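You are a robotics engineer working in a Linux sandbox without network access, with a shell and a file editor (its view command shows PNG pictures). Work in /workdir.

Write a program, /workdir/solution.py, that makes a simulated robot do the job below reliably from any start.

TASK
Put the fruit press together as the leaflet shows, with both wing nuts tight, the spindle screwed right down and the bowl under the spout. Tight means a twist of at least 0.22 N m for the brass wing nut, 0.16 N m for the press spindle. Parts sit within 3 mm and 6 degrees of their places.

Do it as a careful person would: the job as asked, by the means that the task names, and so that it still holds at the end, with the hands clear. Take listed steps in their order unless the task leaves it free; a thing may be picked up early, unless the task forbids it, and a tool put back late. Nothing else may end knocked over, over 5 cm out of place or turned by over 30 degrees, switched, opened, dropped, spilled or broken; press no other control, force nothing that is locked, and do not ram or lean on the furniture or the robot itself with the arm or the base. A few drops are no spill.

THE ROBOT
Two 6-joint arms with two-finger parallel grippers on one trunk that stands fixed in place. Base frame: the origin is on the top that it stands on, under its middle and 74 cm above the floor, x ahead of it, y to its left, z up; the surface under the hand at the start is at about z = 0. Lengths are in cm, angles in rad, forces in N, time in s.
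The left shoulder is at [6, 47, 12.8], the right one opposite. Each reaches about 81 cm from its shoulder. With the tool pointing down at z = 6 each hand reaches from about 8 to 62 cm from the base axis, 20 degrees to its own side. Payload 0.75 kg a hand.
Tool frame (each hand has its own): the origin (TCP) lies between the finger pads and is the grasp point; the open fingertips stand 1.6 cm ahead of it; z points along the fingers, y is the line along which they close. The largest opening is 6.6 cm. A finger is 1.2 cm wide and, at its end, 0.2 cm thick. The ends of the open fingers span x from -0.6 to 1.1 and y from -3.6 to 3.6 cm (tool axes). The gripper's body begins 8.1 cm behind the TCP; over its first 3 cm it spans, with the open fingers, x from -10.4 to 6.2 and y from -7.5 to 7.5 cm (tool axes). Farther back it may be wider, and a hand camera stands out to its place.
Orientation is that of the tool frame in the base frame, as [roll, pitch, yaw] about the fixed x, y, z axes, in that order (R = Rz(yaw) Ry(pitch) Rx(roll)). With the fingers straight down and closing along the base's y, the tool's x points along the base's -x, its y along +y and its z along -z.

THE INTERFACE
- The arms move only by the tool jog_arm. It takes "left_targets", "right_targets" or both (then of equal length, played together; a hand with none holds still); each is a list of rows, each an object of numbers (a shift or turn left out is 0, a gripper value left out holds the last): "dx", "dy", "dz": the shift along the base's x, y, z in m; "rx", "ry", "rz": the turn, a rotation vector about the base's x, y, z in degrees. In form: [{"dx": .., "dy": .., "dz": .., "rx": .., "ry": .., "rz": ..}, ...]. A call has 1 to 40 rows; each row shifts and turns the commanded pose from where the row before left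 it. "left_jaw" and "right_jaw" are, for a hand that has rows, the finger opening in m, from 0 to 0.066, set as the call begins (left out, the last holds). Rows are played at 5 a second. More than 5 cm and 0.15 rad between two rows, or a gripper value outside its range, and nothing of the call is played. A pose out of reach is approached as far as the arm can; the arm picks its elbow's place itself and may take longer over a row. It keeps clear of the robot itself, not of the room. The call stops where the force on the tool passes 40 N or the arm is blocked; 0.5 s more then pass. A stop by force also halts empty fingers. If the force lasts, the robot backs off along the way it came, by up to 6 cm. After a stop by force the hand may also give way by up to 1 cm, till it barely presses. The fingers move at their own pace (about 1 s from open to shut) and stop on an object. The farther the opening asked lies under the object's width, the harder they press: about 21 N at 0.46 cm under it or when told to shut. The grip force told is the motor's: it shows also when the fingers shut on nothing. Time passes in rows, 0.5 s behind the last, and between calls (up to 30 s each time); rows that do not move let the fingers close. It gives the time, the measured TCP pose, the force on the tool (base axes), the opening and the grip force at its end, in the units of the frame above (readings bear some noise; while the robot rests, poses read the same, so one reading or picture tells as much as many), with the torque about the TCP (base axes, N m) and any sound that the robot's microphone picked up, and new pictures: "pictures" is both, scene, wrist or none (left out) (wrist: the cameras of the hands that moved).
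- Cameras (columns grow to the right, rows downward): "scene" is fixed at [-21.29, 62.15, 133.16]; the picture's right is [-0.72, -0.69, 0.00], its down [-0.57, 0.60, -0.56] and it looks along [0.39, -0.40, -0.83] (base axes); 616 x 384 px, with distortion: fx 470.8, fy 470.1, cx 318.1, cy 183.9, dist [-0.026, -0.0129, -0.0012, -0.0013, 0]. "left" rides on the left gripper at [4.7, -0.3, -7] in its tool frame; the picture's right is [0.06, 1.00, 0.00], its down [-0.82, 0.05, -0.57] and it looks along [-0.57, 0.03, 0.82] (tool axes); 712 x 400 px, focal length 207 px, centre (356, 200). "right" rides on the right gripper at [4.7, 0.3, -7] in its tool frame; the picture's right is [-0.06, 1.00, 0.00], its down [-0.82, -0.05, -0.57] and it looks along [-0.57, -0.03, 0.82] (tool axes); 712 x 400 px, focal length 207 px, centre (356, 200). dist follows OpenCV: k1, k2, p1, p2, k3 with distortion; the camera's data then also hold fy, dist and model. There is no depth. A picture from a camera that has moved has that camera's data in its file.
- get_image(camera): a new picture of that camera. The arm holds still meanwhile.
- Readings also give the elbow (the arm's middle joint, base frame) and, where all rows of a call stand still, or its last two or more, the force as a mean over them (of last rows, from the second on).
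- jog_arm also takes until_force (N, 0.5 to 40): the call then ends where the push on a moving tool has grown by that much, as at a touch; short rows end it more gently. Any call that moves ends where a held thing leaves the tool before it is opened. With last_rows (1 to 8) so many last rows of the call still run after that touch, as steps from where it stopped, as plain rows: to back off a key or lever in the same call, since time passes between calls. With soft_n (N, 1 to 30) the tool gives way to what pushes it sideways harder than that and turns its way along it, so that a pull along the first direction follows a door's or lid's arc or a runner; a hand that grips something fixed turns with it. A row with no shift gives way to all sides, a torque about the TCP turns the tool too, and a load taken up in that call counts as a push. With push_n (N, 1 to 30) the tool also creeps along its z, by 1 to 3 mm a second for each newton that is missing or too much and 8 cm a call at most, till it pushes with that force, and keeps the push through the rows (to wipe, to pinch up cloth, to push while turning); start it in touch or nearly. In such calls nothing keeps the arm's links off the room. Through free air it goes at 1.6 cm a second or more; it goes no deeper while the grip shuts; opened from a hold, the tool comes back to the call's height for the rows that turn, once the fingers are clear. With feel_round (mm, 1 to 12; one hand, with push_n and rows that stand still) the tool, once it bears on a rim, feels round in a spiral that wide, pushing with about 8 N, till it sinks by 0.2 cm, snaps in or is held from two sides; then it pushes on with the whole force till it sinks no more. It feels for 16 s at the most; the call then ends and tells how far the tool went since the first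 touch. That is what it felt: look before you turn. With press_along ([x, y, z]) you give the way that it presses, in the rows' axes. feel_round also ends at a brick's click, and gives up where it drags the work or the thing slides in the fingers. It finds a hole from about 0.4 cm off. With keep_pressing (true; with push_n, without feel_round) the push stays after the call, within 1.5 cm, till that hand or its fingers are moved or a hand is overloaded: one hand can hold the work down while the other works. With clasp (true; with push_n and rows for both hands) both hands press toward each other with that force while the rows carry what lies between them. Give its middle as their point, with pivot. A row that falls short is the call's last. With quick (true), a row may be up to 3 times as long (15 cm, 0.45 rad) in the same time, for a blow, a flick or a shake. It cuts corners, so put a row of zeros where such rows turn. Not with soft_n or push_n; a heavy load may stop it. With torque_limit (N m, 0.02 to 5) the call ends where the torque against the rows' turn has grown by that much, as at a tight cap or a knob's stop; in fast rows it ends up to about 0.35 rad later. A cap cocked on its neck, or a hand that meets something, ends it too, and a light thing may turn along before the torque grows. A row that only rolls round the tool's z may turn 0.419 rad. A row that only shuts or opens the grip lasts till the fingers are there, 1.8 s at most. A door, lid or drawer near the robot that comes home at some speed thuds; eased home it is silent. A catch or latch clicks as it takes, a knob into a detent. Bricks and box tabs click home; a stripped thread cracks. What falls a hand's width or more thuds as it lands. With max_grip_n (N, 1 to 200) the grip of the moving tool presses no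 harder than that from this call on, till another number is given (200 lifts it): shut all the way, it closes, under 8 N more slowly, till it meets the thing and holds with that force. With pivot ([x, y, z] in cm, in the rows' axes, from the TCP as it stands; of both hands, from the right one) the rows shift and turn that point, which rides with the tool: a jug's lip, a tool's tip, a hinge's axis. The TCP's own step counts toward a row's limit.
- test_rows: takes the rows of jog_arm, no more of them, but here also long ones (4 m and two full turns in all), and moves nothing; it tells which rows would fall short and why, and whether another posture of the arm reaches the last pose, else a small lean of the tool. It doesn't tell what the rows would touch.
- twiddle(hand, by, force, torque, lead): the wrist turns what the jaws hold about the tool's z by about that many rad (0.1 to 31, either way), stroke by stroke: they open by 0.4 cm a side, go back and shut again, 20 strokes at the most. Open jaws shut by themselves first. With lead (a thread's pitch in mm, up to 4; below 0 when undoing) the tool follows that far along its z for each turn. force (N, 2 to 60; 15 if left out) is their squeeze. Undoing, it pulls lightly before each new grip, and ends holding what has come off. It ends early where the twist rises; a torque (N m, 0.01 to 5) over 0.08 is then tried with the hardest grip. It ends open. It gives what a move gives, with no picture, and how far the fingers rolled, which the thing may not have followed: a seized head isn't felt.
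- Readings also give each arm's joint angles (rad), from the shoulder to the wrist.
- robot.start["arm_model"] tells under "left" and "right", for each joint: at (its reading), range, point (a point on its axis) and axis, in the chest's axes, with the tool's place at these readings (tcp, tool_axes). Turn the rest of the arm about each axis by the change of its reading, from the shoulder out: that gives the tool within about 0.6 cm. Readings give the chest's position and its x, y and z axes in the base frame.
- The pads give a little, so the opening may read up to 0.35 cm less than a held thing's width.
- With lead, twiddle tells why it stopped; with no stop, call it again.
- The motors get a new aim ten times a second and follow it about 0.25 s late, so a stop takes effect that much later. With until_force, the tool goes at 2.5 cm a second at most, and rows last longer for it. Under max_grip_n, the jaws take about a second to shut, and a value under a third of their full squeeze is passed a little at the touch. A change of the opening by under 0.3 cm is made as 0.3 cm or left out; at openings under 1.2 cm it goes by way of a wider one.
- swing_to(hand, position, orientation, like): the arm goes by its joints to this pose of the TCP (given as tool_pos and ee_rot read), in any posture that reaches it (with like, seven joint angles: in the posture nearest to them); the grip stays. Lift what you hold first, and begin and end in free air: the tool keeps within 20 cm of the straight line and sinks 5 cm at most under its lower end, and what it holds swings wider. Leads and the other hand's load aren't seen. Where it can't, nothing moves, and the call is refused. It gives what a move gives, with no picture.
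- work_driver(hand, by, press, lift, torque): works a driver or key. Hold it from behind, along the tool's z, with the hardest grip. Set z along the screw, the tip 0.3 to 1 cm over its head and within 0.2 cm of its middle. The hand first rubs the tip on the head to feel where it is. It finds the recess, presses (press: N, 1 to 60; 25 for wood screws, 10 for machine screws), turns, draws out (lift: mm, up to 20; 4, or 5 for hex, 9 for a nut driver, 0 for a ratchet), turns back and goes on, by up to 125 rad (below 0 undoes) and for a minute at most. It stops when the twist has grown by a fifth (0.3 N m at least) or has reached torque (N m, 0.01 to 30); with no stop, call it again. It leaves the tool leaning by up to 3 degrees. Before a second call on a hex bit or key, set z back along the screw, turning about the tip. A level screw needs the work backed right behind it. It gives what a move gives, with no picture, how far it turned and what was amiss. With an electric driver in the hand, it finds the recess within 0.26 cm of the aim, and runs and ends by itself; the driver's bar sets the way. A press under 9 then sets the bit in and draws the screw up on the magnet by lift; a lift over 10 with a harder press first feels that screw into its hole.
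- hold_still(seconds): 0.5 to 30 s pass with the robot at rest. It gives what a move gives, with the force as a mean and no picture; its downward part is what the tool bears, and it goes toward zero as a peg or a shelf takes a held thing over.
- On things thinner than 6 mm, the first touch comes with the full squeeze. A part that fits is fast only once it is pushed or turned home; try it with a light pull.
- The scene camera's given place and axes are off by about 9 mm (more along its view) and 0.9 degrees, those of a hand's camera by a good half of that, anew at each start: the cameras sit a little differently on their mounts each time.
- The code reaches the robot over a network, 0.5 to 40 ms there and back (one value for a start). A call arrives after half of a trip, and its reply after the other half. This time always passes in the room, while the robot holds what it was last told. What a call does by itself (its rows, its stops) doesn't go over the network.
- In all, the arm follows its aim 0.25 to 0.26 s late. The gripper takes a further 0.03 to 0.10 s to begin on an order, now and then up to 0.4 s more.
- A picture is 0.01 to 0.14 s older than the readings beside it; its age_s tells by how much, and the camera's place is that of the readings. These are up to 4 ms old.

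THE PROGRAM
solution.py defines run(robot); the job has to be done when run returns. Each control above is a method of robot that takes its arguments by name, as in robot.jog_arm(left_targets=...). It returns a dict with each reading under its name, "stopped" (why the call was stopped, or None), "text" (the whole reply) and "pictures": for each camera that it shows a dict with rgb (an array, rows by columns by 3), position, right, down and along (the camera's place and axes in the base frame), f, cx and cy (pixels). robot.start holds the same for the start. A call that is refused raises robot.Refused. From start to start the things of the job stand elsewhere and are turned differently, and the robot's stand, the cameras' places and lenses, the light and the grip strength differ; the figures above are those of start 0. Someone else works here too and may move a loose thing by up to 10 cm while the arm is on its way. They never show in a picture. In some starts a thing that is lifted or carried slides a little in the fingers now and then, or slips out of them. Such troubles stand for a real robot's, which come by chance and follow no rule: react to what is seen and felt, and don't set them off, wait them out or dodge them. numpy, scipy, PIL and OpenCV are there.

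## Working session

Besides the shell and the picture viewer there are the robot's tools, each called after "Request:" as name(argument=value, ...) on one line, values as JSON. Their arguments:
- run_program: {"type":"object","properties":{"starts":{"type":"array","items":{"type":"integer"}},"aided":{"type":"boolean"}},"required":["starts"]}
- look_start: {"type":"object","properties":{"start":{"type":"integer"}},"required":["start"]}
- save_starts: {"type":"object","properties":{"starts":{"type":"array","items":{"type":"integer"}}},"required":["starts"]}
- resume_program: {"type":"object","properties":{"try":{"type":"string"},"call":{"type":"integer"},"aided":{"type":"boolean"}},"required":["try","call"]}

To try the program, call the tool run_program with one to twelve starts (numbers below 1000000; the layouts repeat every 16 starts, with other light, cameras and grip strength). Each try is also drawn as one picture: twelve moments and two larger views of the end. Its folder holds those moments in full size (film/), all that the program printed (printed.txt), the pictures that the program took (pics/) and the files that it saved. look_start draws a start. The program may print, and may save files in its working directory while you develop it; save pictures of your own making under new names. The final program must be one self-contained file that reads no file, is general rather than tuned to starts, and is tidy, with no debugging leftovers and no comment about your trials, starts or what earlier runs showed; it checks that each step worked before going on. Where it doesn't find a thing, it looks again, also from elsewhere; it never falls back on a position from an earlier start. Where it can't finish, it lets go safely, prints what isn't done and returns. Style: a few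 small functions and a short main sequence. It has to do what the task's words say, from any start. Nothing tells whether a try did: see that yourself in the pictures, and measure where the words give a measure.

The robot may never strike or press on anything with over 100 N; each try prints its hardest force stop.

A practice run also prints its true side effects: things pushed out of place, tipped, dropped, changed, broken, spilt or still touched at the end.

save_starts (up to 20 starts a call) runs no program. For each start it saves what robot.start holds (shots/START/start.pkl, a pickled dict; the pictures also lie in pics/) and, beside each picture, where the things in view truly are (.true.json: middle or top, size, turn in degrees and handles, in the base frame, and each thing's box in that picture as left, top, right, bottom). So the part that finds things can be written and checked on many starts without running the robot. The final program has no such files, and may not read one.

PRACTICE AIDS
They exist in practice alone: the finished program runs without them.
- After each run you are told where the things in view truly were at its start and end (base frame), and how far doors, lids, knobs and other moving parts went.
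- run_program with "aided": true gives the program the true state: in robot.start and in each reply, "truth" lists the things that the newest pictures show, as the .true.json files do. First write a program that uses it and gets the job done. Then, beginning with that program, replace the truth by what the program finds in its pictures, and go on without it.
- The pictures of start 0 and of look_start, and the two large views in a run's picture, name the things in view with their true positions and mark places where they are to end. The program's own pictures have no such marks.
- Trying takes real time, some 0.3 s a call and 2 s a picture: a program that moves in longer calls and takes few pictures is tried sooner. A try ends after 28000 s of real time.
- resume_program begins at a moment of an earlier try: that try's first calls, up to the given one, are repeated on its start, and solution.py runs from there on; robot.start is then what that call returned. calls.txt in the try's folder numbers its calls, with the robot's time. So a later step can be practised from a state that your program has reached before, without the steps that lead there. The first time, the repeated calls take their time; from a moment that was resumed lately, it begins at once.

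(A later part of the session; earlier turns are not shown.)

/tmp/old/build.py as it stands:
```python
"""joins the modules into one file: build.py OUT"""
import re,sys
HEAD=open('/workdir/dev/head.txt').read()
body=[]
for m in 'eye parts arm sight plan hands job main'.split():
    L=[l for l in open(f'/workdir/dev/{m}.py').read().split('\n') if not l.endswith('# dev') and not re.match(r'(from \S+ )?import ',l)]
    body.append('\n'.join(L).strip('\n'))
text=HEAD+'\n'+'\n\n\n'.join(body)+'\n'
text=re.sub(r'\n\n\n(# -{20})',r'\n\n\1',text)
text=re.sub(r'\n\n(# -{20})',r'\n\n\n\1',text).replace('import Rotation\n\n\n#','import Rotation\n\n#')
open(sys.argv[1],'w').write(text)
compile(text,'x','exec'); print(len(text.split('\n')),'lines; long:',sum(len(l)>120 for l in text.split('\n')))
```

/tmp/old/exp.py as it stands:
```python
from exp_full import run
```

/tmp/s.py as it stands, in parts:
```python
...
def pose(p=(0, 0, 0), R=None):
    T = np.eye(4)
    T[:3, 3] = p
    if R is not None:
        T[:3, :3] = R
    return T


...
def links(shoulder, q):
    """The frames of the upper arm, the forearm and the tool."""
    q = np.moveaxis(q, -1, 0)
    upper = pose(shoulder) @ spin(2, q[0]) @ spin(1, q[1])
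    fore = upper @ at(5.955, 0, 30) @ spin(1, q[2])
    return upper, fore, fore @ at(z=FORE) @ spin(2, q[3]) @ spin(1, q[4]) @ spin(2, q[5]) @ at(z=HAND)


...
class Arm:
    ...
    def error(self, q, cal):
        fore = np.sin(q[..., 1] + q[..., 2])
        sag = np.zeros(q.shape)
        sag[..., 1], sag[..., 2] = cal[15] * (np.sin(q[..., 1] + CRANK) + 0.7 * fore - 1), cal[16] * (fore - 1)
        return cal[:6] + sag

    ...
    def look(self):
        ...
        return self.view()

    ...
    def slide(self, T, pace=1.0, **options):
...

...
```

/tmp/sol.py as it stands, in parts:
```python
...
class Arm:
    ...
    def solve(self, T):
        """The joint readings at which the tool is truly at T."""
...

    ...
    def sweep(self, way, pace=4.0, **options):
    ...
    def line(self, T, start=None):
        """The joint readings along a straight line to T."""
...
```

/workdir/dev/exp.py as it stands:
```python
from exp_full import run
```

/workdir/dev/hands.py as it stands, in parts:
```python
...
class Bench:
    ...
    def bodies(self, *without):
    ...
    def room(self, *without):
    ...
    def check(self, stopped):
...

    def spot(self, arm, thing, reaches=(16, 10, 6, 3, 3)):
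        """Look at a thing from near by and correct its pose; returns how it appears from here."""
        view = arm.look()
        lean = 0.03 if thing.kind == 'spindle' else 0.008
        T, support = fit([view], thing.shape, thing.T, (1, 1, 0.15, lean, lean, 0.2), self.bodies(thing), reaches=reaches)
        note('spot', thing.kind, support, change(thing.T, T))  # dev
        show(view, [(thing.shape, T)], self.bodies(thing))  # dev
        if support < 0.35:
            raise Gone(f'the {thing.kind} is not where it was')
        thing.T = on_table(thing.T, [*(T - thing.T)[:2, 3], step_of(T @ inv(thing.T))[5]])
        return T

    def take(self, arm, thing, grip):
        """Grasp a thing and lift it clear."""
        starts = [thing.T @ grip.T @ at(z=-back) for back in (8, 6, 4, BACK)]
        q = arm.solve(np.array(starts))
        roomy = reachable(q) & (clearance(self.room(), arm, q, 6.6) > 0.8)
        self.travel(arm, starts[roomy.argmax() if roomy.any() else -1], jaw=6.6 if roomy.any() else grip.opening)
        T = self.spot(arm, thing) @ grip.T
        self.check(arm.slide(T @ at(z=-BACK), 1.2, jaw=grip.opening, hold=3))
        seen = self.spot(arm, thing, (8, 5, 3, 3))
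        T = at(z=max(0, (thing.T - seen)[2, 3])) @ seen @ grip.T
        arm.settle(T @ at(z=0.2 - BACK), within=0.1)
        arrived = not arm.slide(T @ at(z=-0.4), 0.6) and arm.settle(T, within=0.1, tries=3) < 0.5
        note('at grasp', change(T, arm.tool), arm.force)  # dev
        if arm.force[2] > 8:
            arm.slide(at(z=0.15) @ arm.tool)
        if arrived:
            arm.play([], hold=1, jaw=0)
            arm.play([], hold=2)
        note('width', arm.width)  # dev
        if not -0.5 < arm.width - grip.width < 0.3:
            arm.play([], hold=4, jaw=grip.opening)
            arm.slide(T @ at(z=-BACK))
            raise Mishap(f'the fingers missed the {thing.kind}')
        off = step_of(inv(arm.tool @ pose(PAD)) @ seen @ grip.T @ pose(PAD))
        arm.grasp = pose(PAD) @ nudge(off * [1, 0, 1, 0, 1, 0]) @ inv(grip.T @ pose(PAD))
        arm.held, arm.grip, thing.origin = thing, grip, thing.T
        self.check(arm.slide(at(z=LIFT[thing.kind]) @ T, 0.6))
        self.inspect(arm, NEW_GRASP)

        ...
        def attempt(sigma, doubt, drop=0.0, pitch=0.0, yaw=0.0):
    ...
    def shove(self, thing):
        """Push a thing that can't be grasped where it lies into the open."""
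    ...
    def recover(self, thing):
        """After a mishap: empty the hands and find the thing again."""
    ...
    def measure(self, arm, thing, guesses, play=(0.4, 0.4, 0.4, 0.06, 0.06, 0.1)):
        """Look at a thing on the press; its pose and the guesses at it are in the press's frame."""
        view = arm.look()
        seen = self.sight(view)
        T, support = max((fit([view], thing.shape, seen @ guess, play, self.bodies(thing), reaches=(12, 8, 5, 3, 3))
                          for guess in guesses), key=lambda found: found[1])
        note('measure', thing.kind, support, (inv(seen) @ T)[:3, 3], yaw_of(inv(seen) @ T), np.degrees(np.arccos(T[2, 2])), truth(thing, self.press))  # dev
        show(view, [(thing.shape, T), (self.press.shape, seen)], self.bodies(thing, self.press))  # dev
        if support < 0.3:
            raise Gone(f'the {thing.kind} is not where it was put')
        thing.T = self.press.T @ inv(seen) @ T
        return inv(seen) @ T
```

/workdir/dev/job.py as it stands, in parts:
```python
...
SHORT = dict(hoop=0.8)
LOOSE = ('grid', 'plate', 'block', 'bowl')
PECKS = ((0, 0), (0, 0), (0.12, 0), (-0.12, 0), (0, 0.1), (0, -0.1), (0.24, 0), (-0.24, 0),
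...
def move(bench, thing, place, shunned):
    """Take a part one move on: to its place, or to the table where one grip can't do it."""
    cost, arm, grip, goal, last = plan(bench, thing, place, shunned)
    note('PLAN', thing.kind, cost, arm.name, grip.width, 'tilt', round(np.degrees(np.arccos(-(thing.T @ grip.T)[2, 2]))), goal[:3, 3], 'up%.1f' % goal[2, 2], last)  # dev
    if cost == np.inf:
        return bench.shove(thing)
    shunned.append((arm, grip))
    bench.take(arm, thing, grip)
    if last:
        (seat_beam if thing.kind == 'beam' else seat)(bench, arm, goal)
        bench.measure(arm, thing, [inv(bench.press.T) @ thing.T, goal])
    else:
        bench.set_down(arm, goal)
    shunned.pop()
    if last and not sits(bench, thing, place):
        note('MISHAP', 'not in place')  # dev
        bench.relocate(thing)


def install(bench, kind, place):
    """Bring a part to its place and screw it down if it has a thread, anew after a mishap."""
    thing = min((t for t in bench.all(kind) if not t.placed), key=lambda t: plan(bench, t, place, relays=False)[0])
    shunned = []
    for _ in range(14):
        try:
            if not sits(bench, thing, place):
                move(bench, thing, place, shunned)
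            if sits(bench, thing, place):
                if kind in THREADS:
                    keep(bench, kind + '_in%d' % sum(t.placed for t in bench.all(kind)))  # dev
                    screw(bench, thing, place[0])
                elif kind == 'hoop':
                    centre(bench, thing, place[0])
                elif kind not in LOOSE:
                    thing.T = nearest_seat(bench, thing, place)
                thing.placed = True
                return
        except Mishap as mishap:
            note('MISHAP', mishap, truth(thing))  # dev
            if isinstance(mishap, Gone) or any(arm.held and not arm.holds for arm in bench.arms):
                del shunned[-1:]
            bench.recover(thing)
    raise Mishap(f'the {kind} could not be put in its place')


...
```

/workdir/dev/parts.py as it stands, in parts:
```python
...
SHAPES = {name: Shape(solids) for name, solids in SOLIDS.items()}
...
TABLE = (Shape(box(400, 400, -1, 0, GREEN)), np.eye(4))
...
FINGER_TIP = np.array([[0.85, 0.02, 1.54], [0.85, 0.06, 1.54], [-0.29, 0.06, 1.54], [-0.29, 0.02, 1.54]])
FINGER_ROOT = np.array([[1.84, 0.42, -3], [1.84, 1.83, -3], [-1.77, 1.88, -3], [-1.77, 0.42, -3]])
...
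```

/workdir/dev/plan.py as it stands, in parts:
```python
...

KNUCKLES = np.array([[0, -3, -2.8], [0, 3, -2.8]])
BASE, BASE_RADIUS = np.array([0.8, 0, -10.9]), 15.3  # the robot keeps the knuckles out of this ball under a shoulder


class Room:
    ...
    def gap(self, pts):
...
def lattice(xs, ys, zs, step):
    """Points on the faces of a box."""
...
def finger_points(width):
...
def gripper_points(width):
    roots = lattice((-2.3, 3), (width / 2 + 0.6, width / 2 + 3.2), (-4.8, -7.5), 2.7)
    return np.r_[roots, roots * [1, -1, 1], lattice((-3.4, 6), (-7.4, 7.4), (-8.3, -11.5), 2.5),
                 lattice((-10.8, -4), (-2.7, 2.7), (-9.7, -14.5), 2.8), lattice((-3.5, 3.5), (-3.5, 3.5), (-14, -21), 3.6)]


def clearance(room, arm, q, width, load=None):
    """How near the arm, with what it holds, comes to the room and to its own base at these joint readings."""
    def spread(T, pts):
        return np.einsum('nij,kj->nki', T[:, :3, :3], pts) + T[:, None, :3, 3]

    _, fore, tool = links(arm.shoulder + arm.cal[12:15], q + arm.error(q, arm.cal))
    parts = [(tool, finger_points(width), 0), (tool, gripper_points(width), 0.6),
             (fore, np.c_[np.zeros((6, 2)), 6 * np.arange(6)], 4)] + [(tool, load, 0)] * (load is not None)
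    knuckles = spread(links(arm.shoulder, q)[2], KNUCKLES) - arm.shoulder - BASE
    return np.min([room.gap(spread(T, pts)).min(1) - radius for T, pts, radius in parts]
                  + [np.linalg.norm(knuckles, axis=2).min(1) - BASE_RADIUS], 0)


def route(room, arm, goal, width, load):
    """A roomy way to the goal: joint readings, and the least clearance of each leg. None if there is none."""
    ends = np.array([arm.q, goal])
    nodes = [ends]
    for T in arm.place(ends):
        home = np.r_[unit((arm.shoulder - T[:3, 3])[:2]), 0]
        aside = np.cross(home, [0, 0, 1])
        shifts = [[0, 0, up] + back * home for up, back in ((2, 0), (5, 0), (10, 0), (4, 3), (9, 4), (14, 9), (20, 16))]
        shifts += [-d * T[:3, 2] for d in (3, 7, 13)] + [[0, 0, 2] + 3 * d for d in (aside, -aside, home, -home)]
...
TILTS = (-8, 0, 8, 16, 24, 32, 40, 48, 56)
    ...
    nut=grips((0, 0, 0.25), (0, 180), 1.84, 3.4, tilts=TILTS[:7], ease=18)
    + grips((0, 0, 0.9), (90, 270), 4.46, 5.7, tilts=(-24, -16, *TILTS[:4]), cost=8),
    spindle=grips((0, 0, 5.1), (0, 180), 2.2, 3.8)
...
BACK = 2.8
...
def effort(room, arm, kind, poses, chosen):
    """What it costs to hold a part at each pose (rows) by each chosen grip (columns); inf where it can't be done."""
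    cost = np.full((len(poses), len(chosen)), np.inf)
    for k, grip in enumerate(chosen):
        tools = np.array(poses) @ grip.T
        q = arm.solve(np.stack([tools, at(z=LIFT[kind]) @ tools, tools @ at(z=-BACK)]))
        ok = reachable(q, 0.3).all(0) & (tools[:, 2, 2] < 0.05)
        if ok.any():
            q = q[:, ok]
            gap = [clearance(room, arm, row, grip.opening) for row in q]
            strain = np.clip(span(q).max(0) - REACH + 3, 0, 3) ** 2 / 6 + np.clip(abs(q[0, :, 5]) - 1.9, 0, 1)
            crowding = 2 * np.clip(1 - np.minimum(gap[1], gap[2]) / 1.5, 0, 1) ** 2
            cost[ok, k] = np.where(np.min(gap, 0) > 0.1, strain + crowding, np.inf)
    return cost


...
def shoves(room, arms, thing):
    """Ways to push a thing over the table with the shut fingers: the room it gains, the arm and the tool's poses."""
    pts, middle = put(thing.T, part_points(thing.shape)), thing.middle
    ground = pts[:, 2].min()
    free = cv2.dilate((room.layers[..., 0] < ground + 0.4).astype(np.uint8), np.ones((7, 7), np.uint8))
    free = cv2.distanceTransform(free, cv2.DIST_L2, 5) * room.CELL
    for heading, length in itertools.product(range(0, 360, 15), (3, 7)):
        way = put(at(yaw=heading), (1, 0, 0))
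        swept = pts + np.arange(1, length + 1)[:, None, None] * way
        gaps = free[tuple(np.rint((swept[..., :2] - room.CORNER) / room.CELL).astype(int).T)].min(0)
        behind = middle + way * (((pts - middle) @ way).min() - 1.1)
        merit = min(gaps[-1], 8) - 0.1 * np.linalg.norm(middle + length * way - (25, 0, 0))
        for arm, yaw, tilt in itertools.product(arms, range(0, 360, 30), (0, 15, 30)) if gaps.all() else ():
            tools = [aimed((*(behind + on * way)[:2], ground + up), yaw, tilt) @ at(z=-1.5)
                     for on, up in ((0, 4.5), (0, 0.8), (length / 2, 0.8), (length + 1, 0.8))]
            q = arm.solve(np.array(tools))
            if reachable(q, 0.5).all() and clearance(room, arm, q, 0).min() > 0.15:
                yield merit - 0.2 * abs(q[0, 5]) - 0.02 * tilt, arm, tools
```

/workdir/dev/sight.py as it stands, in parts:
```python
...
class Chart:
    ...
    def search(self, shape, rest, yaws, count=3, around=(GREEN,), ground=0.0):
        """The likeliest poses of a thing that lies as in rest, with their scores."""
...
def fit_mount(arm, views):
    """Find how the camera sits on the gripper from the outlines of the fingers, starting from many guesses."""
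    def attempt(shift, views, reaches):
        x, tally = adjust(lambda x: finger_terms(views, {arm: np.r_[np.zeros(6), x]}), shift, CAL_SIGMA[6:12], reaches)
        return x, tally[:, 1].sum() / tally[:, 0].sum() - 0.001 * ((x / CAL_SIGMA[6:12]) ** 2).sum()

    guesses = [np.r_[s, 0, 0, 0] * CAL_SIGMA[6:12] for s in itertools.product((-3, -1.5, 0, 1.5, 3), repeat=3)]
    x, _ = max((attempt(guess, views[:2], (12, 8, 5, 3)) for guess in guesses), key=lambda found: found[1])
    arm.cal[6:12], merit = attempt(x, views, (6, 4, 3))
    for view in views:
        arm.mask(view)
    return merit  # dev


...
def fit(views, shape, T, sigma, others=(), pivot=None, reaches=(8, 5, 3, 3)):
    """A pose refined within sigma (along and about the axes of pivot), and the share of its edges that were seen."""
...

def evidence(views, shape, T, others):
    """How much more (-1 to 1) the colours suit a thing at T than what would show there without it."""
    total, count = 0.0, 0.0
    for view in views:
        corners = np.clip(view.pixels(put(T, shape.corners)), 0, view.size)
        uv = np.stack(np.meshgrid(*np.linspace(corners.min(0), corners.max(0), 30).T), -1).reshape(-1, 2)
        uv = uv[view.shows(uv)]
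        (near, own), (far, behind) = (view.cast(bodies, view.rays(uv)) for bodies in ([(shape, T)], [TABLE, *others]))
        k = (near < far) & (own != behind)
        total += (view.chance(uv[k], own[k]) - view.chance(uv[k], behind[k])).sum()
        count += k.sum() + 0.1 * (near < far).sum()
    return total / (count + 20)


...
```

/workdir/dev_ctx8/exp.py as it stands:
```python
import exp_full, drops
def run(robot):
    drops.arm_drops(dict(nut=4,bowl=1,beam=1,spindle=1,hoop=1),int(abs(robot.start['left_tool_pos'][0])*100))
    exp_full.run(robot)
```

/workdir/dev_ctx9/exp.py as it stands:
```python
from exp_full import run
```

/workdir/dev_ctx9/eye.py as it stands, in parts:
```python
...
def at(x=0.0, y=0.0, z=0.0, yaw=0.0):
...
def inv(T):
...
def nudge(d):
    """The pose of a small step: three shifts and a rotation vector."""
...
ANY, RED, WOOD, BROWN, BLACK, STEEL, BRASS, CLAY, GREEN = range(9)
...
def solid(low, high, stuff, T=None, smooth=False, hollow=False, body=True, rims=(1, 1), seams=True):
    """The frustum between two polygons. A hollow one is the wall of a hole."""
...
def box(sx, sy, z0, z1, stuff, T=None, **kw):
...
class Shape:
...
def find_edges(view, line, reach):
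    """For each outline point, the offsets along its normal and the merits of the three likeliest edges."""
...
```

```bash
cd /workdir/dev; python - <<'E'
s=open('plan.py').read()
s=s.replace('''KNUCKLES = np.array([[0, -3, -2.8], [0, 3, -2.8]])
BASE, BASE_RADIUS = np.array([0.8, 0, -10.9]), 15.3  # the robot keeps the knuckles out of this ball under a shoulder

''','')
a=s.index('def clearance('); b=s.index('def route(')
s=s[:a]+'''def spread(poses, pts):
    return np.einsum('nij,kj->nki', poses[:, :3, :3], pts) + poses[:, None, :3, 3]


def clearance(room, arm, q, width, load=None):
    """How near the arm, with what it holds, comes to the room at these joint readings."""
    _, fore, tool = links(arm.shoulder + arm.cal[12:15], q + arm.error(q, arm.cal))
    parts = [(tool, finger_points(width), 0), (tool, gripper_points(width), 0.6),
             (fore, np.c_[np.zeros((6, 2)), 6 * np.arange(6)], 4)] + [(tool, load, 0)] * (load is not None)
    return np.min([room.gap(spread(T, pts)).min(1) - radius for T, pts, radius in parts], 0)


def cramp(arm, q):
    """The cost of bringing the knuckles so near the arm's own base that the robot may stop short."""
    knuckles = spread(links(arm.shoulder, q)[2], [[0, -3, -2.8], [0, 3, -2.8]]) - arm.shoulder - [0.8, 0, -10.9]
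    return 2.5 * np.clip(17 - np.linalg.norm(knuckles, axis=2).min(1), 0, 5)


'''+s[b:]
s=s.replace("np.where(np.min(gap, 0) > 0.1, strain + crowding, np.inf)","np.where(np.min(gap, 0) > 0.1, strain + crowding + cramp(arm, q[0]), np.inf)")
s=s.replace("tilts=(-24, -16, *TILTS[:4]), cost=8)","tilts=(-24, -16, *TILTS[:4]), cost=5)")
s=s.replace("yield merit - 0.2 * abs(q[0, 5]) - 0.02 * tilt, arm, tools","yield merit - 0.2 * abs(q[0, 5]) - 0.02 * tilt - cramp(arm, q).max(), arm, tools")
open('plan.py','w').write(s)

s=open('job.py').read()
s=s.replace('''    if cost == np.inf:
        return bench.shove(thing)
''','''    if cost > HOPELESS:
        bench.shove(thing)
        return shunned.clear()
''')
s=s.replace("LOOSE = ('grid'","HOPELESS = 32\nLOOSE = ('grid'")
s=s.replace('''            if isinstance(mishap, Gone) or any(arm.held and not arm.holds for arm in bench.arms):
                del shunned[-1:]
            bench.recover(thing)
''','''            slipped, before = any(arm.held and not arm.holds for arm in bench.arms), thing.middle
            bench.recover(thing)
            if slipped or isinstance(mishap, Gone) and np.linalg.norm(thing.middle - before) > 1:
                del shunned[-1:]
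''')
open('job.py','w').write(s)

s=open('hands.py').read()
s=s.replace('''    def spot(self, arm, thing, reaches=(16, 10, 6, 3, 3)):
        """Look at a thing from near by and correct its pose; returns how it appears from here."""
        view = arm.look()
        lean = 0.03 if thing.kind == 'spindle' else 0.008
        T, support = fit([view], thing.shape, thing.T, (1, 1, 0.15, lean, lean, 0.2), self.bodies(thing), reaches=reaches)
''','''    def spot(self, arm, thing, seen=None):
        """Look at a thing from near by, where it may just have been seen, and correct its pose.

        Returns how it appears from here."""
        view, lean = arm.look(), 0.03 if thing.kind == 'spindle' else 0.008
        play, reaches = (1, 1, 0.15, lean, lean, 0.2), (16, 10, 6, 3, 3) if seen is None else (8, 5, 3, 3)
        T, support = max((fit([view], thing.shape, guess, play, self.bodies(thing), reaches=reaches)
                          for guess in (thing.T, seen) if guess is not None), key=lambda found: found[1])
''')
s=s.replace('''        T = self.spot(arm, thing) @ grip.T
        self.check(arm.slide(T @ at(z=-BACK), 1.2, jaw=grip.opening, hold=3))
        seen = self.spot(arm, thing, (8, 5, 3, 3))
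''','''        seen = self.spot(arm, thing)
        self.check(arm.slide(seen @ grip.T @ at(z=-BACK), 1.2, jaw=grip.opening, hold=3))
        seen = self.spot(arm, thing, seen)
''')
open('hands.py','w').write(s)
E
python u5.py /workdir/dev > /tmp/new.txt; diff /tmp/old.txt /tmp/new.txt | grep '^>'; grep -h "PLAN" /workdir/runs/04[12]_*/notes.txt /workdir/runs/039_*/notes.txt | awk '{ if ($4>20) print $3,$4}' | sort | uniq -c | sort -k3 -n | tail -32 | tr '\n' ';'
```

```text
> 0 gr 15.1l24 | pl 4.0R8 | bl 4.0R8 | st 9.7l8 | ho 8.0l8 | be 4.1R8 | nu 5.6R0 | nu 4.1R8 | sp 4.8R26 | bo 4.0R8
> 1 gr 4.0L8 | pl 4.0R8 | bl 8.3R32 | st 5.0L16 | ho 4.0L8 | be 6.7R8 | nu 5.8R0 | nu 4.1R8 | sp 4.7R9 | bo 4.0R8
> 2 gr 4.0L8 | pl 4.9L24 | bl 8.7R24 | st 5.2L0 | ho 4.0L8 | be 8.3r8 | nu 5.2R8 | nu 4.1R8 | sp 8.0R6 | bo 4.0R8
> 3 gr 6.4L16 | pl 6.2R40 | bl 5.8L32 | st 5.0L8 | ho 4.0L8 | be 8.1r8 | nu 6.4R16 | nu 5.1R24 | sp 4.5R27 | bo 4.2L16
> 5 gr 4.4L16 | pl 4.2R16 | bl 4.6R24 | st 5.2L24 | ho 4.1L8 | be 5.1R32 | nu 4.1R8 | nu 4.1R8 | sp 8.1R5 | bo 4.0R8
> 6 gr 4.0L8 | pl 6.2R40 | bl 7.8L48 | st 4.1L8 | ho 4.0L8 | be 8.2r8 | nu 5.5R16 | nu 5.1R24 | sp 7.9R48 | bo 4.0L8
> 7 gr 11.1L8 | pl 6.2R40 | bl 8.8r8 | st 4.0L8 | ho 4.0L8 | be 8.4r0 | nu 5.7R24 | nu 5.2R24 | sp 7.7R48 | bo 4.8R24
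> 9 gr 11.3L16 | pl 4.2R16 | bl 5.4R16 | st 5.6L24 | ho 4.0L8 | be 6.8R16 | nu 4.1R8 | nu 4.1R8 | sp 4.0R29 | bo 4.0R8
> 10 gr 4.8L16 | pl 4.0R8 | bl 4.1R8 | st 5.3L24 | ho 4.2L16 | be 4.1R8 | nu 5.2R8 | nu 9.2R0w | sp 4.2R17 | bo 4.1R0
> 11 gr 4.0L8 | pl 4.5R16 | bl 4.6R24 | st 4.7L8 | ho 4.0L8 | be 8.3r0 | nu 8.8R8 | nu 4.1R8 | sp 4.6R12 | bo 4.0R8
> 12 gr 4.5L16 | pl 4.2R16 | bl 4.6R16 | st 5.9L24 | ho 4.2L8 | be 5.6R24 | nu 4.1R8 | nu 6.4R8 | sp 4.1R19 | bo 4.0R8
> 13 gr 4.0L8 | pl 4.2L16 | bl 4.4R16 | st 4.0L8 | ho 4.0L8 | be 5.4R24 | nu 10.8R24 | nu 4.1R8 | sp 4.0R28 | bo 4.4R8
> 14 gr 4.5L8 | pl 4.5L24 | bl 11.9r40 | st 4.0L8 | ho 4.0L8 | be 8.0r8 | nu 5.1R24 | nu 6.7R24 | sp 8.0R4 | bo 4.2L16
> 15 gr 4.1L8 | pl 4.5R24 | bl 5.3R24 | st 4.1L8 | ho 4.0L8 | be 5.3R32 | nu 4.1R8 | nu 9.8R16w | sp 8.0R5 | bo 4.0R8
     25 stave inf;      1 nut 21.23;      1 nut 23.57;      1 nut 25.28;      1 nut 27.51;      1 nut 30.23;      1 nut 32.56;      1 nut 34.28;      1 nut 36.52;      1 nut 39.23;      1 nut 41.57;      1 nut 43.28;      1 nut 45.52;
```

```bash
cd /workdir/dev; sed -i 's/np.clip(17 - np.linalg.norm(knuckles/np.clip(16.3 - np.linalg.norm(knuckles/' plan.py; python u5.py /workdir/dev > /tmp/new.txt; diff /tmp/old.txt /tmp/new.txt | grep '^>' | cut -c1-125; python build.py /tmp/sol.py; awk 'length>120 {print FILENAME":"FNR": "$0}' eye.py parts.py arm.py sight.py plan.py hands.py job.py main.py | grep -v '# dev$'
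```

```text
> 0 gr 13.3l24 | pl 4.0R8 | bl 4.0R8 | st 9.7l8 | ho 8.0l8 | be 4.1R8 | nu 4.2R8 | nu 4.1R8 | sp 4.8R26 | bo 4.0R8
> 1 gr 4.0L8 | pl 4.0R8 | bl 6.6R32 | st 5.0L16 | ho 4.0L8 | be 6.7R8 | nu 4.2R0 | nu 4.1R8 | sp 4.7R9 | bo 4.0R8
> 2 gr 4.0L8 | pl 4.9L24 | bl 7.0R24 | st 5.2L0 | ho 4.0L8 | be 8.3r8 | nu 4.7R0 | nu 4.1R8 | sp 8.0R6 | bo 4.0R8
> 3 gr 5.4L16 | pl 6.2R40 | bl 5.8L32 | st 5.0L8 | ho 4.0L8 | be 8.1r8 | nu 6.4R16 | nu 5.1R24 | sp 4.5R27 | bo 4.2L16
> 5 gr 4.4L16 | pl 4.2R16 | bl 4.6R24 | st 5.2L24 | ho 4.1L8 | be 5.1R32 | nu 4.1R8 | nu 4.1R8 | sp 8.1R5 | bo 4.0R8
> 6 gr 4.0L8 | pl 6.2R40 | bl 7.8L48 | st 4.1L8 | ho 4.0L8 | be 8.2r8 | nu 5.5R16 | nu 5.1R24 | sp 7.9R48 | bo 4.0L8
> 7 gr 9.3L8 | pl 6.2R40 | bl 8.8r8 | st 4.0L8 | ho 4.0L8 | be 8.4r0 | nu 5.7R24 | nu 5.2R24 | sp 7.7R48 | bo 4.8R24
> 9 gr 9.5L16 | pl 4.2R16 | bl 5.4R16 | st 5.6L24 | ho 4.0L8 | be 6.8R16 | nu 4.1R8 | nu 4.1R8 | sp 4.0R29 | bo 4.0R8
> 10 gr 4.8L16 | pl 4.0R8 | bl 4.1R8 | st 5.3L24 | ho 4.2L16 | be 4.1R8 | nu 4.2R0 | nu 7.6R16 | sp 4.2R17 | bo 4.1R0
> 11 gr 4.0L8 | pl 4.5R16 | bl 4.6R24 | st 4.7L8 | ho 4.0L8 | be 8.3r0 | nu 7.0R8 | nu 4.1R8 | sp 4.6R12 | bo 4.0R8
> 12 gr 4.5L16 | pl 4.2R16 | bl 4.6R16 | st 5.9L24 | ho 4.2L8 | be 5.6R24 | nu 4.1R8 | nu 4.7R8 | sp 4.1R19 | bo 4.0R8
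> 13 gr 4.0L8 | pl 4.2L16 | bl 4.4R16 | st 4.0L8 | ho 4.0L8 | be 5.4R24 | nu 9.0R24 | nu 4.1R8 | sp 4.0R28 | bo 4.4R8
> 14 gr 4.5L8 | pl 4.5L24 | bl 10.4r32 | st 4.0L8 | ho 4.0L8 | be 8.0r8 | nu 5.1R24 | nu 6.7R24 | sp 8.0R4 | bo 4.2L16
> 15 gr 4.0L8 | pl 4.5R24 | bl 5.3R24 | st 4.1L8 | ho 4.0L8 | be 5.3R32 | nu 4.1R8 | nu 9.6R8w | sp 8.0R5 | bo 4.0R8
1786 lines; long: 9
eye.py:303:             found.append((k, np.c_[pull, np.cross(line['local'], pull)] @ steps.T / 1e-3, *find_edges(view, line, reach)))
parts.py:23:         s += box(2, 2.5, 6.2, 6.44, RED, at(0, side * 10.15)) + box(2.71, 0.35, 5.9, 6.94, RED, at(-10.245, side * 1.01))
parts.py:84:     sections = [[((s + [0, width / 2, 0]) * [1, side, 1])[::side] for s in (FINGER_ROOT, FINGER_TIP)] for side in (1, -1)]
sight.py:22:             total, top, seen = np.zeros((len(pts), 9), np.float32), np.zeros((len(pts), 9), np.float32), np.zeros(len(pts))
sight.py:157:         return [(view, camera, shape, pivot @ nudge(x) @ rest, [TABLE, *others]) for view, camera in zip(views, cameras)]
sight.py:221:         for score, T in chart.search(SHAPES[kind], at(z=level) @ rest, range(0, period, step), 6, (GREEN, stuff), level):
plan.py:50:                  lattice((-10.8, -4), (-2.7, 2.7), (-9.7, -14.5), 2.8), lattice((-3.5, 3.5), (-3.5, 3.5), (-14, -21), 3.6)]
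hands.py:106:                 T, support = max((fit(views, thing.shape, guess, play, others) for guess in guesses), key=lambda f: f[1])
job.py:81:             way = [stud @ at(z=-down, yaw=side * swing) @ inv(stud) @ arm.tool for down, side in ((0.05, 1), (0.15, -1), (0.2, 0))]
```

```bash
cd /workdir/dev; python - <<'E'
def sub(f,*pairs):
    s=open(f).read()
    for a,b in pairs:
        assert s.count(a)==1,(f,a,s.count(a)); s=s.replace(a,b)
    open(f,'w').write(s)
sub('eye.py',("""            found.append((k, np.c_[pull, np.cross(line['local'], pull)] @ steps.T / 1e-3, *find_edges(view, line, reach)))
""","""            slopes = np.c_[pull, np.cross(line['local'], pull)] @ steps.T / 1e-3
            found.append((k, slopes, *find_edges(view, line, reach)))
"""))
sub('parts.py',("""        s += box(2, 2.5, 6.2, 6.44, RED, at(0, side * 10.15)) + box(2.71, 0.35, 5.9, 6.94, RED, at(-10.245, side * 1.01))
""","""        s += box(2, 2.5, 6.2, 6.44, RED, at(0, side * 10.15))
        s += box(2.71, 0.35, 5.9, 6.94, RED, at(-10.245, side * 1.01))
"""),("""    sections = [[((s + [0, width / 2, 0]) * [1, side, 1])[::side] for s in (FINGER_ROOT, FINGER_TIP)] for side in (1, -1)]
    return Shape(sum((solid(root, tip, BLACK, rims=(0, 1)) for root, tip in sections), []))
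""","""    solids = []
    for side in (1, -1):
        root, tip = (((section + [0, width / 2, 0]) * [1, side, 1])[::side] for section in (FINGER_ROOT, FINGER_TIP))
        solids += solid(root, tip, BLACK, rims=(0, 1))
    return Shape(solids)
"""))
sub('sight.py',("""            total, top, seen = np.zeros((len(pts), 9), np.float32), np.zeros((len(pts), 9), np.float32), np.zeros(len(pts))
""","""            (total, top), seen = np.zeros((2, len(pts), 9), np.float32), np.zeros(len(pts))
"""),("""        return [(view, camera, shape, pivot @ nudge(x) @ rest, [TABLE, *others]) for view, camera in zip(views, cameras)]
""","""        moved = pivot @ nudge(x) @ rest
        return [(view, camera, shape, moved, [TABLE, *others]) for view, camera in zip(views, cameras)]
"""),("""        for score, T in chart.search(SHAPES[kind], at(z=level) @ rest, range(0, period, step), 6, (GREEN, stuff), level):
""","""        yaws = range(0, period, step)
        for score, T in chart.search(SHAPES[kind], at(z=level) @ rest, yaws, 6, (GREEN, stuff), level):
"""),("""def evidence(views""",'''def best_fit(views, shape, guesses, sigma, others, reaches=(8, 5, 3, 3)):
    return max((fit(views, shape, T, sigma, others, reaches=reaches) for T in guesses), key=lambda found: found[1])


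def evidence(views'''),
("""    arm.cal[6:12], merit = attempt(x, views, (6, 4, 3))
""","""    arm.cal[6:12] = attempt(x, views, (6, 4, 3))[0]
"""),("    return merit  # dev\n",""))
sub('plan.py',("""    return np.r_[roots, roots * [1, -1, 1], lattice((-3.4, 6), (-7.4, 7.4), (-8.3, -11.5), 2.5),
                 lattice((-10.8, -4), (-2.7, 2.7), (-9.7, -14.5), 2.8), lattice((-3.5, 3.5), (-3.5, 3.5), (-14, -21), 3.6)]
""","""    rail = lattice((-3.4, 6), (-7.4, 7.4), (-8.3, -11.5), 2.5)
    housing = lattice((-10.8, -4), (-2.7, 2.7), (-9.7, -14.5), 2.8)
    return np.r_[roots, roots * [1, -1, 1], rail, housing, lattice((-3.5, 3.5), (-3.5, 3.5), (-14, -21), 3.6)]
"""))
sub('hands.py',("""max((fit(views, thing.shape, guess, play, others) for guess in guesses), key=lambda f: f[1])""","""best_fit(views, thing.shape, guesses, play, others)"""),
("""        play, reaches = (1, 1, 0.15, lean, lean, 0.2), (16, 10, 6, 3, 3) if seen is None else (8, 5, 3, 3)
        T, support = max((fit([view], thing.shape, guess, play, self.bodies(thing), reaches=reaches)
                          for guess in (thing.T, seen) if guess is not None), key=lambda found: found[1])
""","""        guesses, reaches = ([thing.T], (16, 10, 6, 3, 3)) if seen is None else ([thing.T, seen], (8, 5, 3, 3))
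        T, support = best_fit([view], thing.shape, guesses, (1, 1, 0.15, lean, lean, 0.2), self.bodies(thing), reaches)
"""),
("""        T, support = max((fit([view], thing.shape, seen @ guess, play, self.bodies(thing), reaches=(12, 8, 5, 3, 3))
                          for guess in guesses), key=lambda found: found[1])
""","""        T, support = best_fit([view], thing.shape, seen @ np.array(guesses), play, self.bodies(thing), (12, 8, 5, 3, 3))
"""))
sub('job.py',("""            way = [stud @ at(z=-down, yaw=side * swing) @ inv(stud) @ arm.tool for down, side in ((0.05, 1), (0.15, -1), (0.2, 0))]
            bench.check(arm.sweep(arm.solve(np.array(way)), 0.08))
""","""            way = np.array([at(z=-down, yaw=side * swing) for down, side in ((0.05, 1), (0.15, -1), (0.2, 0))])
            bench.check(arm.sweep(arm.solve(stud @ way @ inv(stud) @ arm.tool), 0.08))
"""))
E
python build.py /tmp/sol.py; grep -n "note(\|show(\|keep(\|truth" /tmp/sol.py; cat /workdir/solution.py; cp /workdir/solution.py /workdir/dev/stub.txt; python build.py /workdir/solution.py
```

```text
1796 lines; long: 0
import sys; sys.path.insert(0,'/workdir/dev')
from exp import run
1796 lines; long: 0
```

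Request:
run_program(starts=[71,79])

```text
start 71: the program ran to its end; ended at 2393 s after 1216 calls; force stops 0; side effects: none; picture: runs/043_start71/film.png
truly, at the start (base frame, cm): press stave middle [40.6, 46.7, 4.6], turned -96.0 degrees; press stave middle [40.2, 42.7, 4.6], turned -96.0 degrees; press stave middle [39.8, 38.8, 4.6], turned -96.0 degrees; press stave middle [39.3, 34.8, 4.6], turned -96.0 degrees; press stave middle [47.2, 46.0, 4.6], turned -96.0 degrees; press stave middle [46.8, 42.0, 4.6], turned -96.0 degrees; press stave middle [46.3, 38.1, 4.6], turned -96.0 degrees; press stave middle [45.9, 34.1, 4.6], turned -96.0 degrees; press hoop middle [14.2, 26.0, 0.9], turned 179.0 degrees; drain grid middle [21.5, 54.9, 0.8], turned -42.0 degrees; pressing plate middle [42.3, -16.1, 1.9], turned -95.0 degrees; packing block middle [24.6, -50.1, 1.2], turned -135.0 degrees; cross beam middle [51.8, -23.1, 1.1], turned -90.0 degrees; cider bowl middle [30.0, -16.8, 1.7], turned -110.0 degrees; brass wing nut middle [42.0, -26.7, 1.1], turned 76.0 degrees; brass wing nut middle [27.9, -37.8, 1.1], turned 128.0 degrees
truly, at the end (base frame, cm): press stave middle [34.7, 12.5, 10.4], turned 157.0 degrees; press stave middle [34.8, 7.4, 10.4], turned -157.0 degrees; press stave middle [43.6, 16.3, 10.4], turned -112.0 degrees; press stave middle [43.7, 3.7, 10.4], turned -67.0 degrees; press stave middle [38.4, 3.8, 10.4], turned -112.0 degrees; press stave middle [47.2, 12.6, 10.4], turned -157.0 degrees; press stave middle [38.4, 16.3, 10.4], turned -67.0 degrees; press stave middle [47.3, 7.5, 10.4], turned 158.0 degrees; press hoop middle [40.9, 10.0, 13.9], turned -157.0 degrees; pressing plate middle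 [41.1, 10.0, 9.9], turned -90.0 degrees; packing block middle [41.1, 9.9, 13.0], turned 180.0 degrees; cross beam middle [41.0, 10.1, 17.6], turned -90.0 degrees; cider bowl middle [28.4, 10.1, 3.1], turned -105.0 degrees; brass wing nut middle [41.0, 21.8, 18.9], turned 15.0 degrees; brass wing nut middle [41.0, -1.8, 19.0], turned -153.0 degrees; press spindle middle [41.0, 10.1, 17.9], turned -118.0 degrees

start 79: the program ran to its end; ended at 2457 s after 1270 calls; force stops 0; side effects: none; picture: runs/043_start79/film.png
truly, at the start (base frame, cm): press stave middle [53.7, 35.1, 4.6], turned -129.0 degrees; press stave middle [51.2, 31.9, 4.6], turned -129.0 degrees; press stave middle [48.7, 28.8, 4.6], turned -129.0 degrees; press stave middle [46.2, 25.7, 4.6], turned -129.0 degrees; press stave middle [58.9, 30.9, 4.6], turned -129.0 degrees; press stave middle [56.4, 27.8, 4.6], turned -129.0 degrees; press stave middle [53.9, 24.7, 4.6], turned -129.0 degrees; press stave middle [51.4, 21.6, 4.6], turned -129.0 degrees; press hoop middle [50.6, 51.8, 0.9], turned 139.0 degrees; drain grid middle [24.0, 38.5, 0.8], turned 90.0 degrees; pressing plate middle [39.2, -20.5, 1.9], turned -96.0 degrees; packing block middle [28.1, -51.6, 1.2], turned 47.0 degrees; cross beam middle [45.0, -44.8, 1.1], turned -98.0 degrees; cider bowl middle [25.5, -16.1, 1.7], turned -129.0 degrees; brass wing nut middle [19.8, -38.2, 1.1], turned 122.0 degrees; press spindle middle [34.9, -33.9, 1.1], turned 105.0 degrees
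truly, at the end (base frame, cm): press stave middle [42.3, 2.3, 10.4], turned 158.0 degrees; press stave middle [38.6, -1.3, 10.4], turned 113.0 degrees; press stave middle [38.6, 11.2, 10.4], turned -112.0 degrees; press stave middle [42.3, 7.6, 10.4], turned -158.0 degrees; press stave middle [29.7, 7.5, 10.4], turned 157.0 degrees; press stave middle [29.7, 2.3, 10.4], turned -157.0 degrees; press stave middle [33.5, 11.1, 10.4], turned -68.0 degrees; press stave middle [33.4, -1.3, 10.4], turned -112.0 degrees; press hoop middle [36.1, 4.8, 13.9], turned 158.0 degrees; drain grid middle [36.0, 5.0, 7.2], turned 89.0 degrees; pressing plate middle [36.0, 5.0, 9.9], turned -97.0 degrees; packing block middle [36.0, 5.1, 13.0], turned -91.0 degrees; cross beam middle [36.0, 4.9, 17.6], turned -90.0 degrees; cider bowl middle [23.3, 5.0, 3.1], turned -132.0 degrees; brass wing nut middle [36.0, -6.8, 18.9], turned -173.0 degrees; brass wing nut middle [36.0, 16.8, 18.9], turned 18.0 degrees
```

```bash
cd /workdir; cat runs/043_start71/printed.txt runs/043_start79/printed.txt | head; ls runs/043_start79; tail -3 runs/043_start79/calls.txt | cut -c1-200; head -c 300 solution.py; rm -rf dev_ctx10; mkdir dev_ctx10; cp dev/*.py dev/head.txt dev/stub.txt dev_ctx10/; cp solution.py dev_ctx10/solution_043.py
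```

```text
calls.txt
film
film.png
pics
printed.txt
solution.py
1268 2448.3 s jog_arm
1269 2449.0 s jog_arm
1270 2457.4 s jog_arm
"""Puts the fruit press together.

The hand cameras survey the table. Models of the parts are fitted to the edges in their pictures, which also gives
the errors of the arms' readings. Each part is then taken, lined up by sight and put in its place in the order of the
leaflet, and looked at again. Th
```

View /workdir/runs/043_start79/film.png

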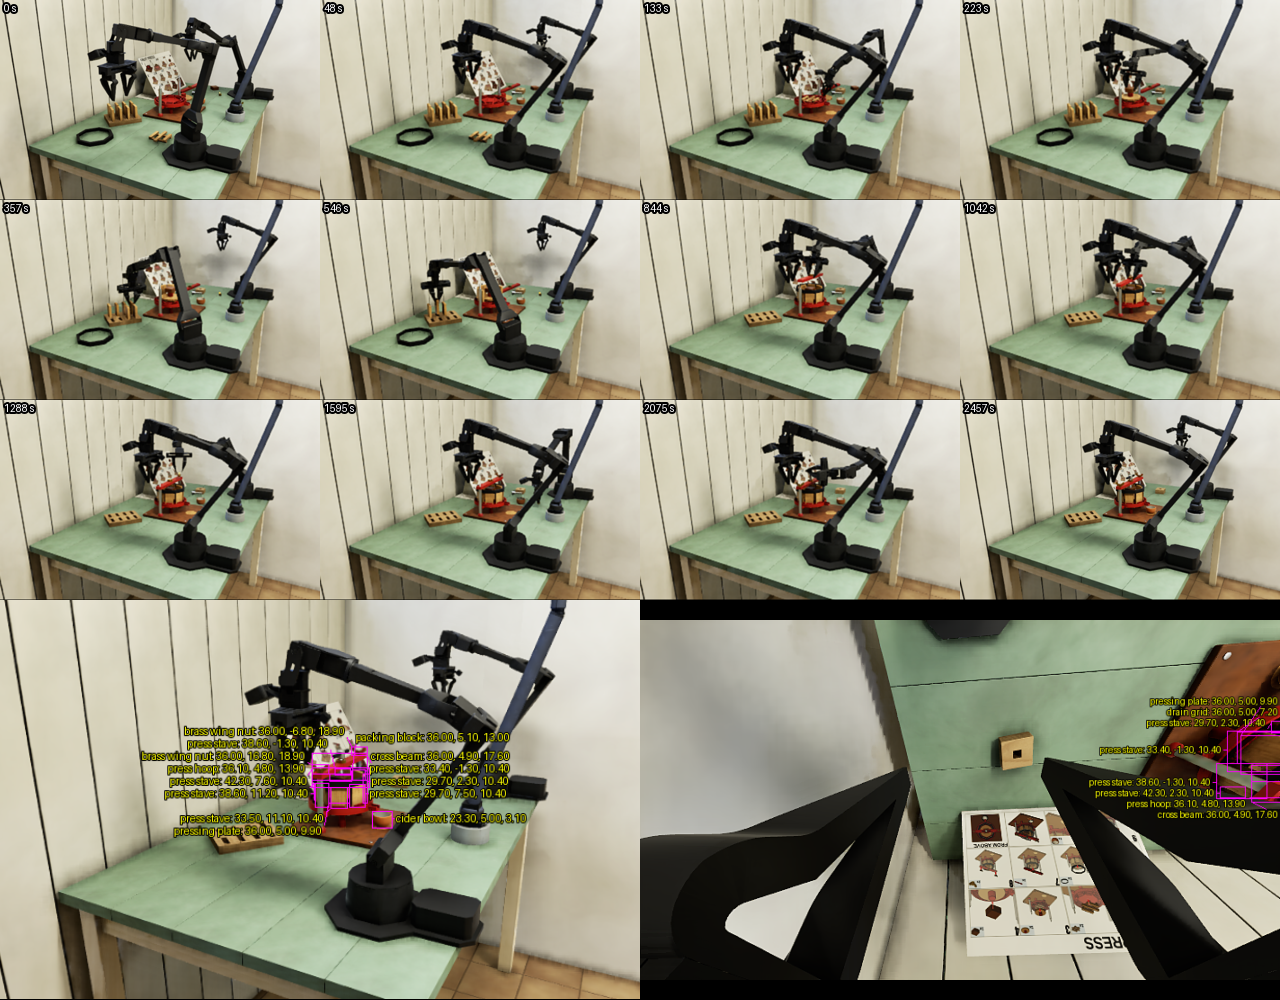

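```bash
cd /workdir; cp dev/stub.txt solution.py
```

```text
(no output)
```

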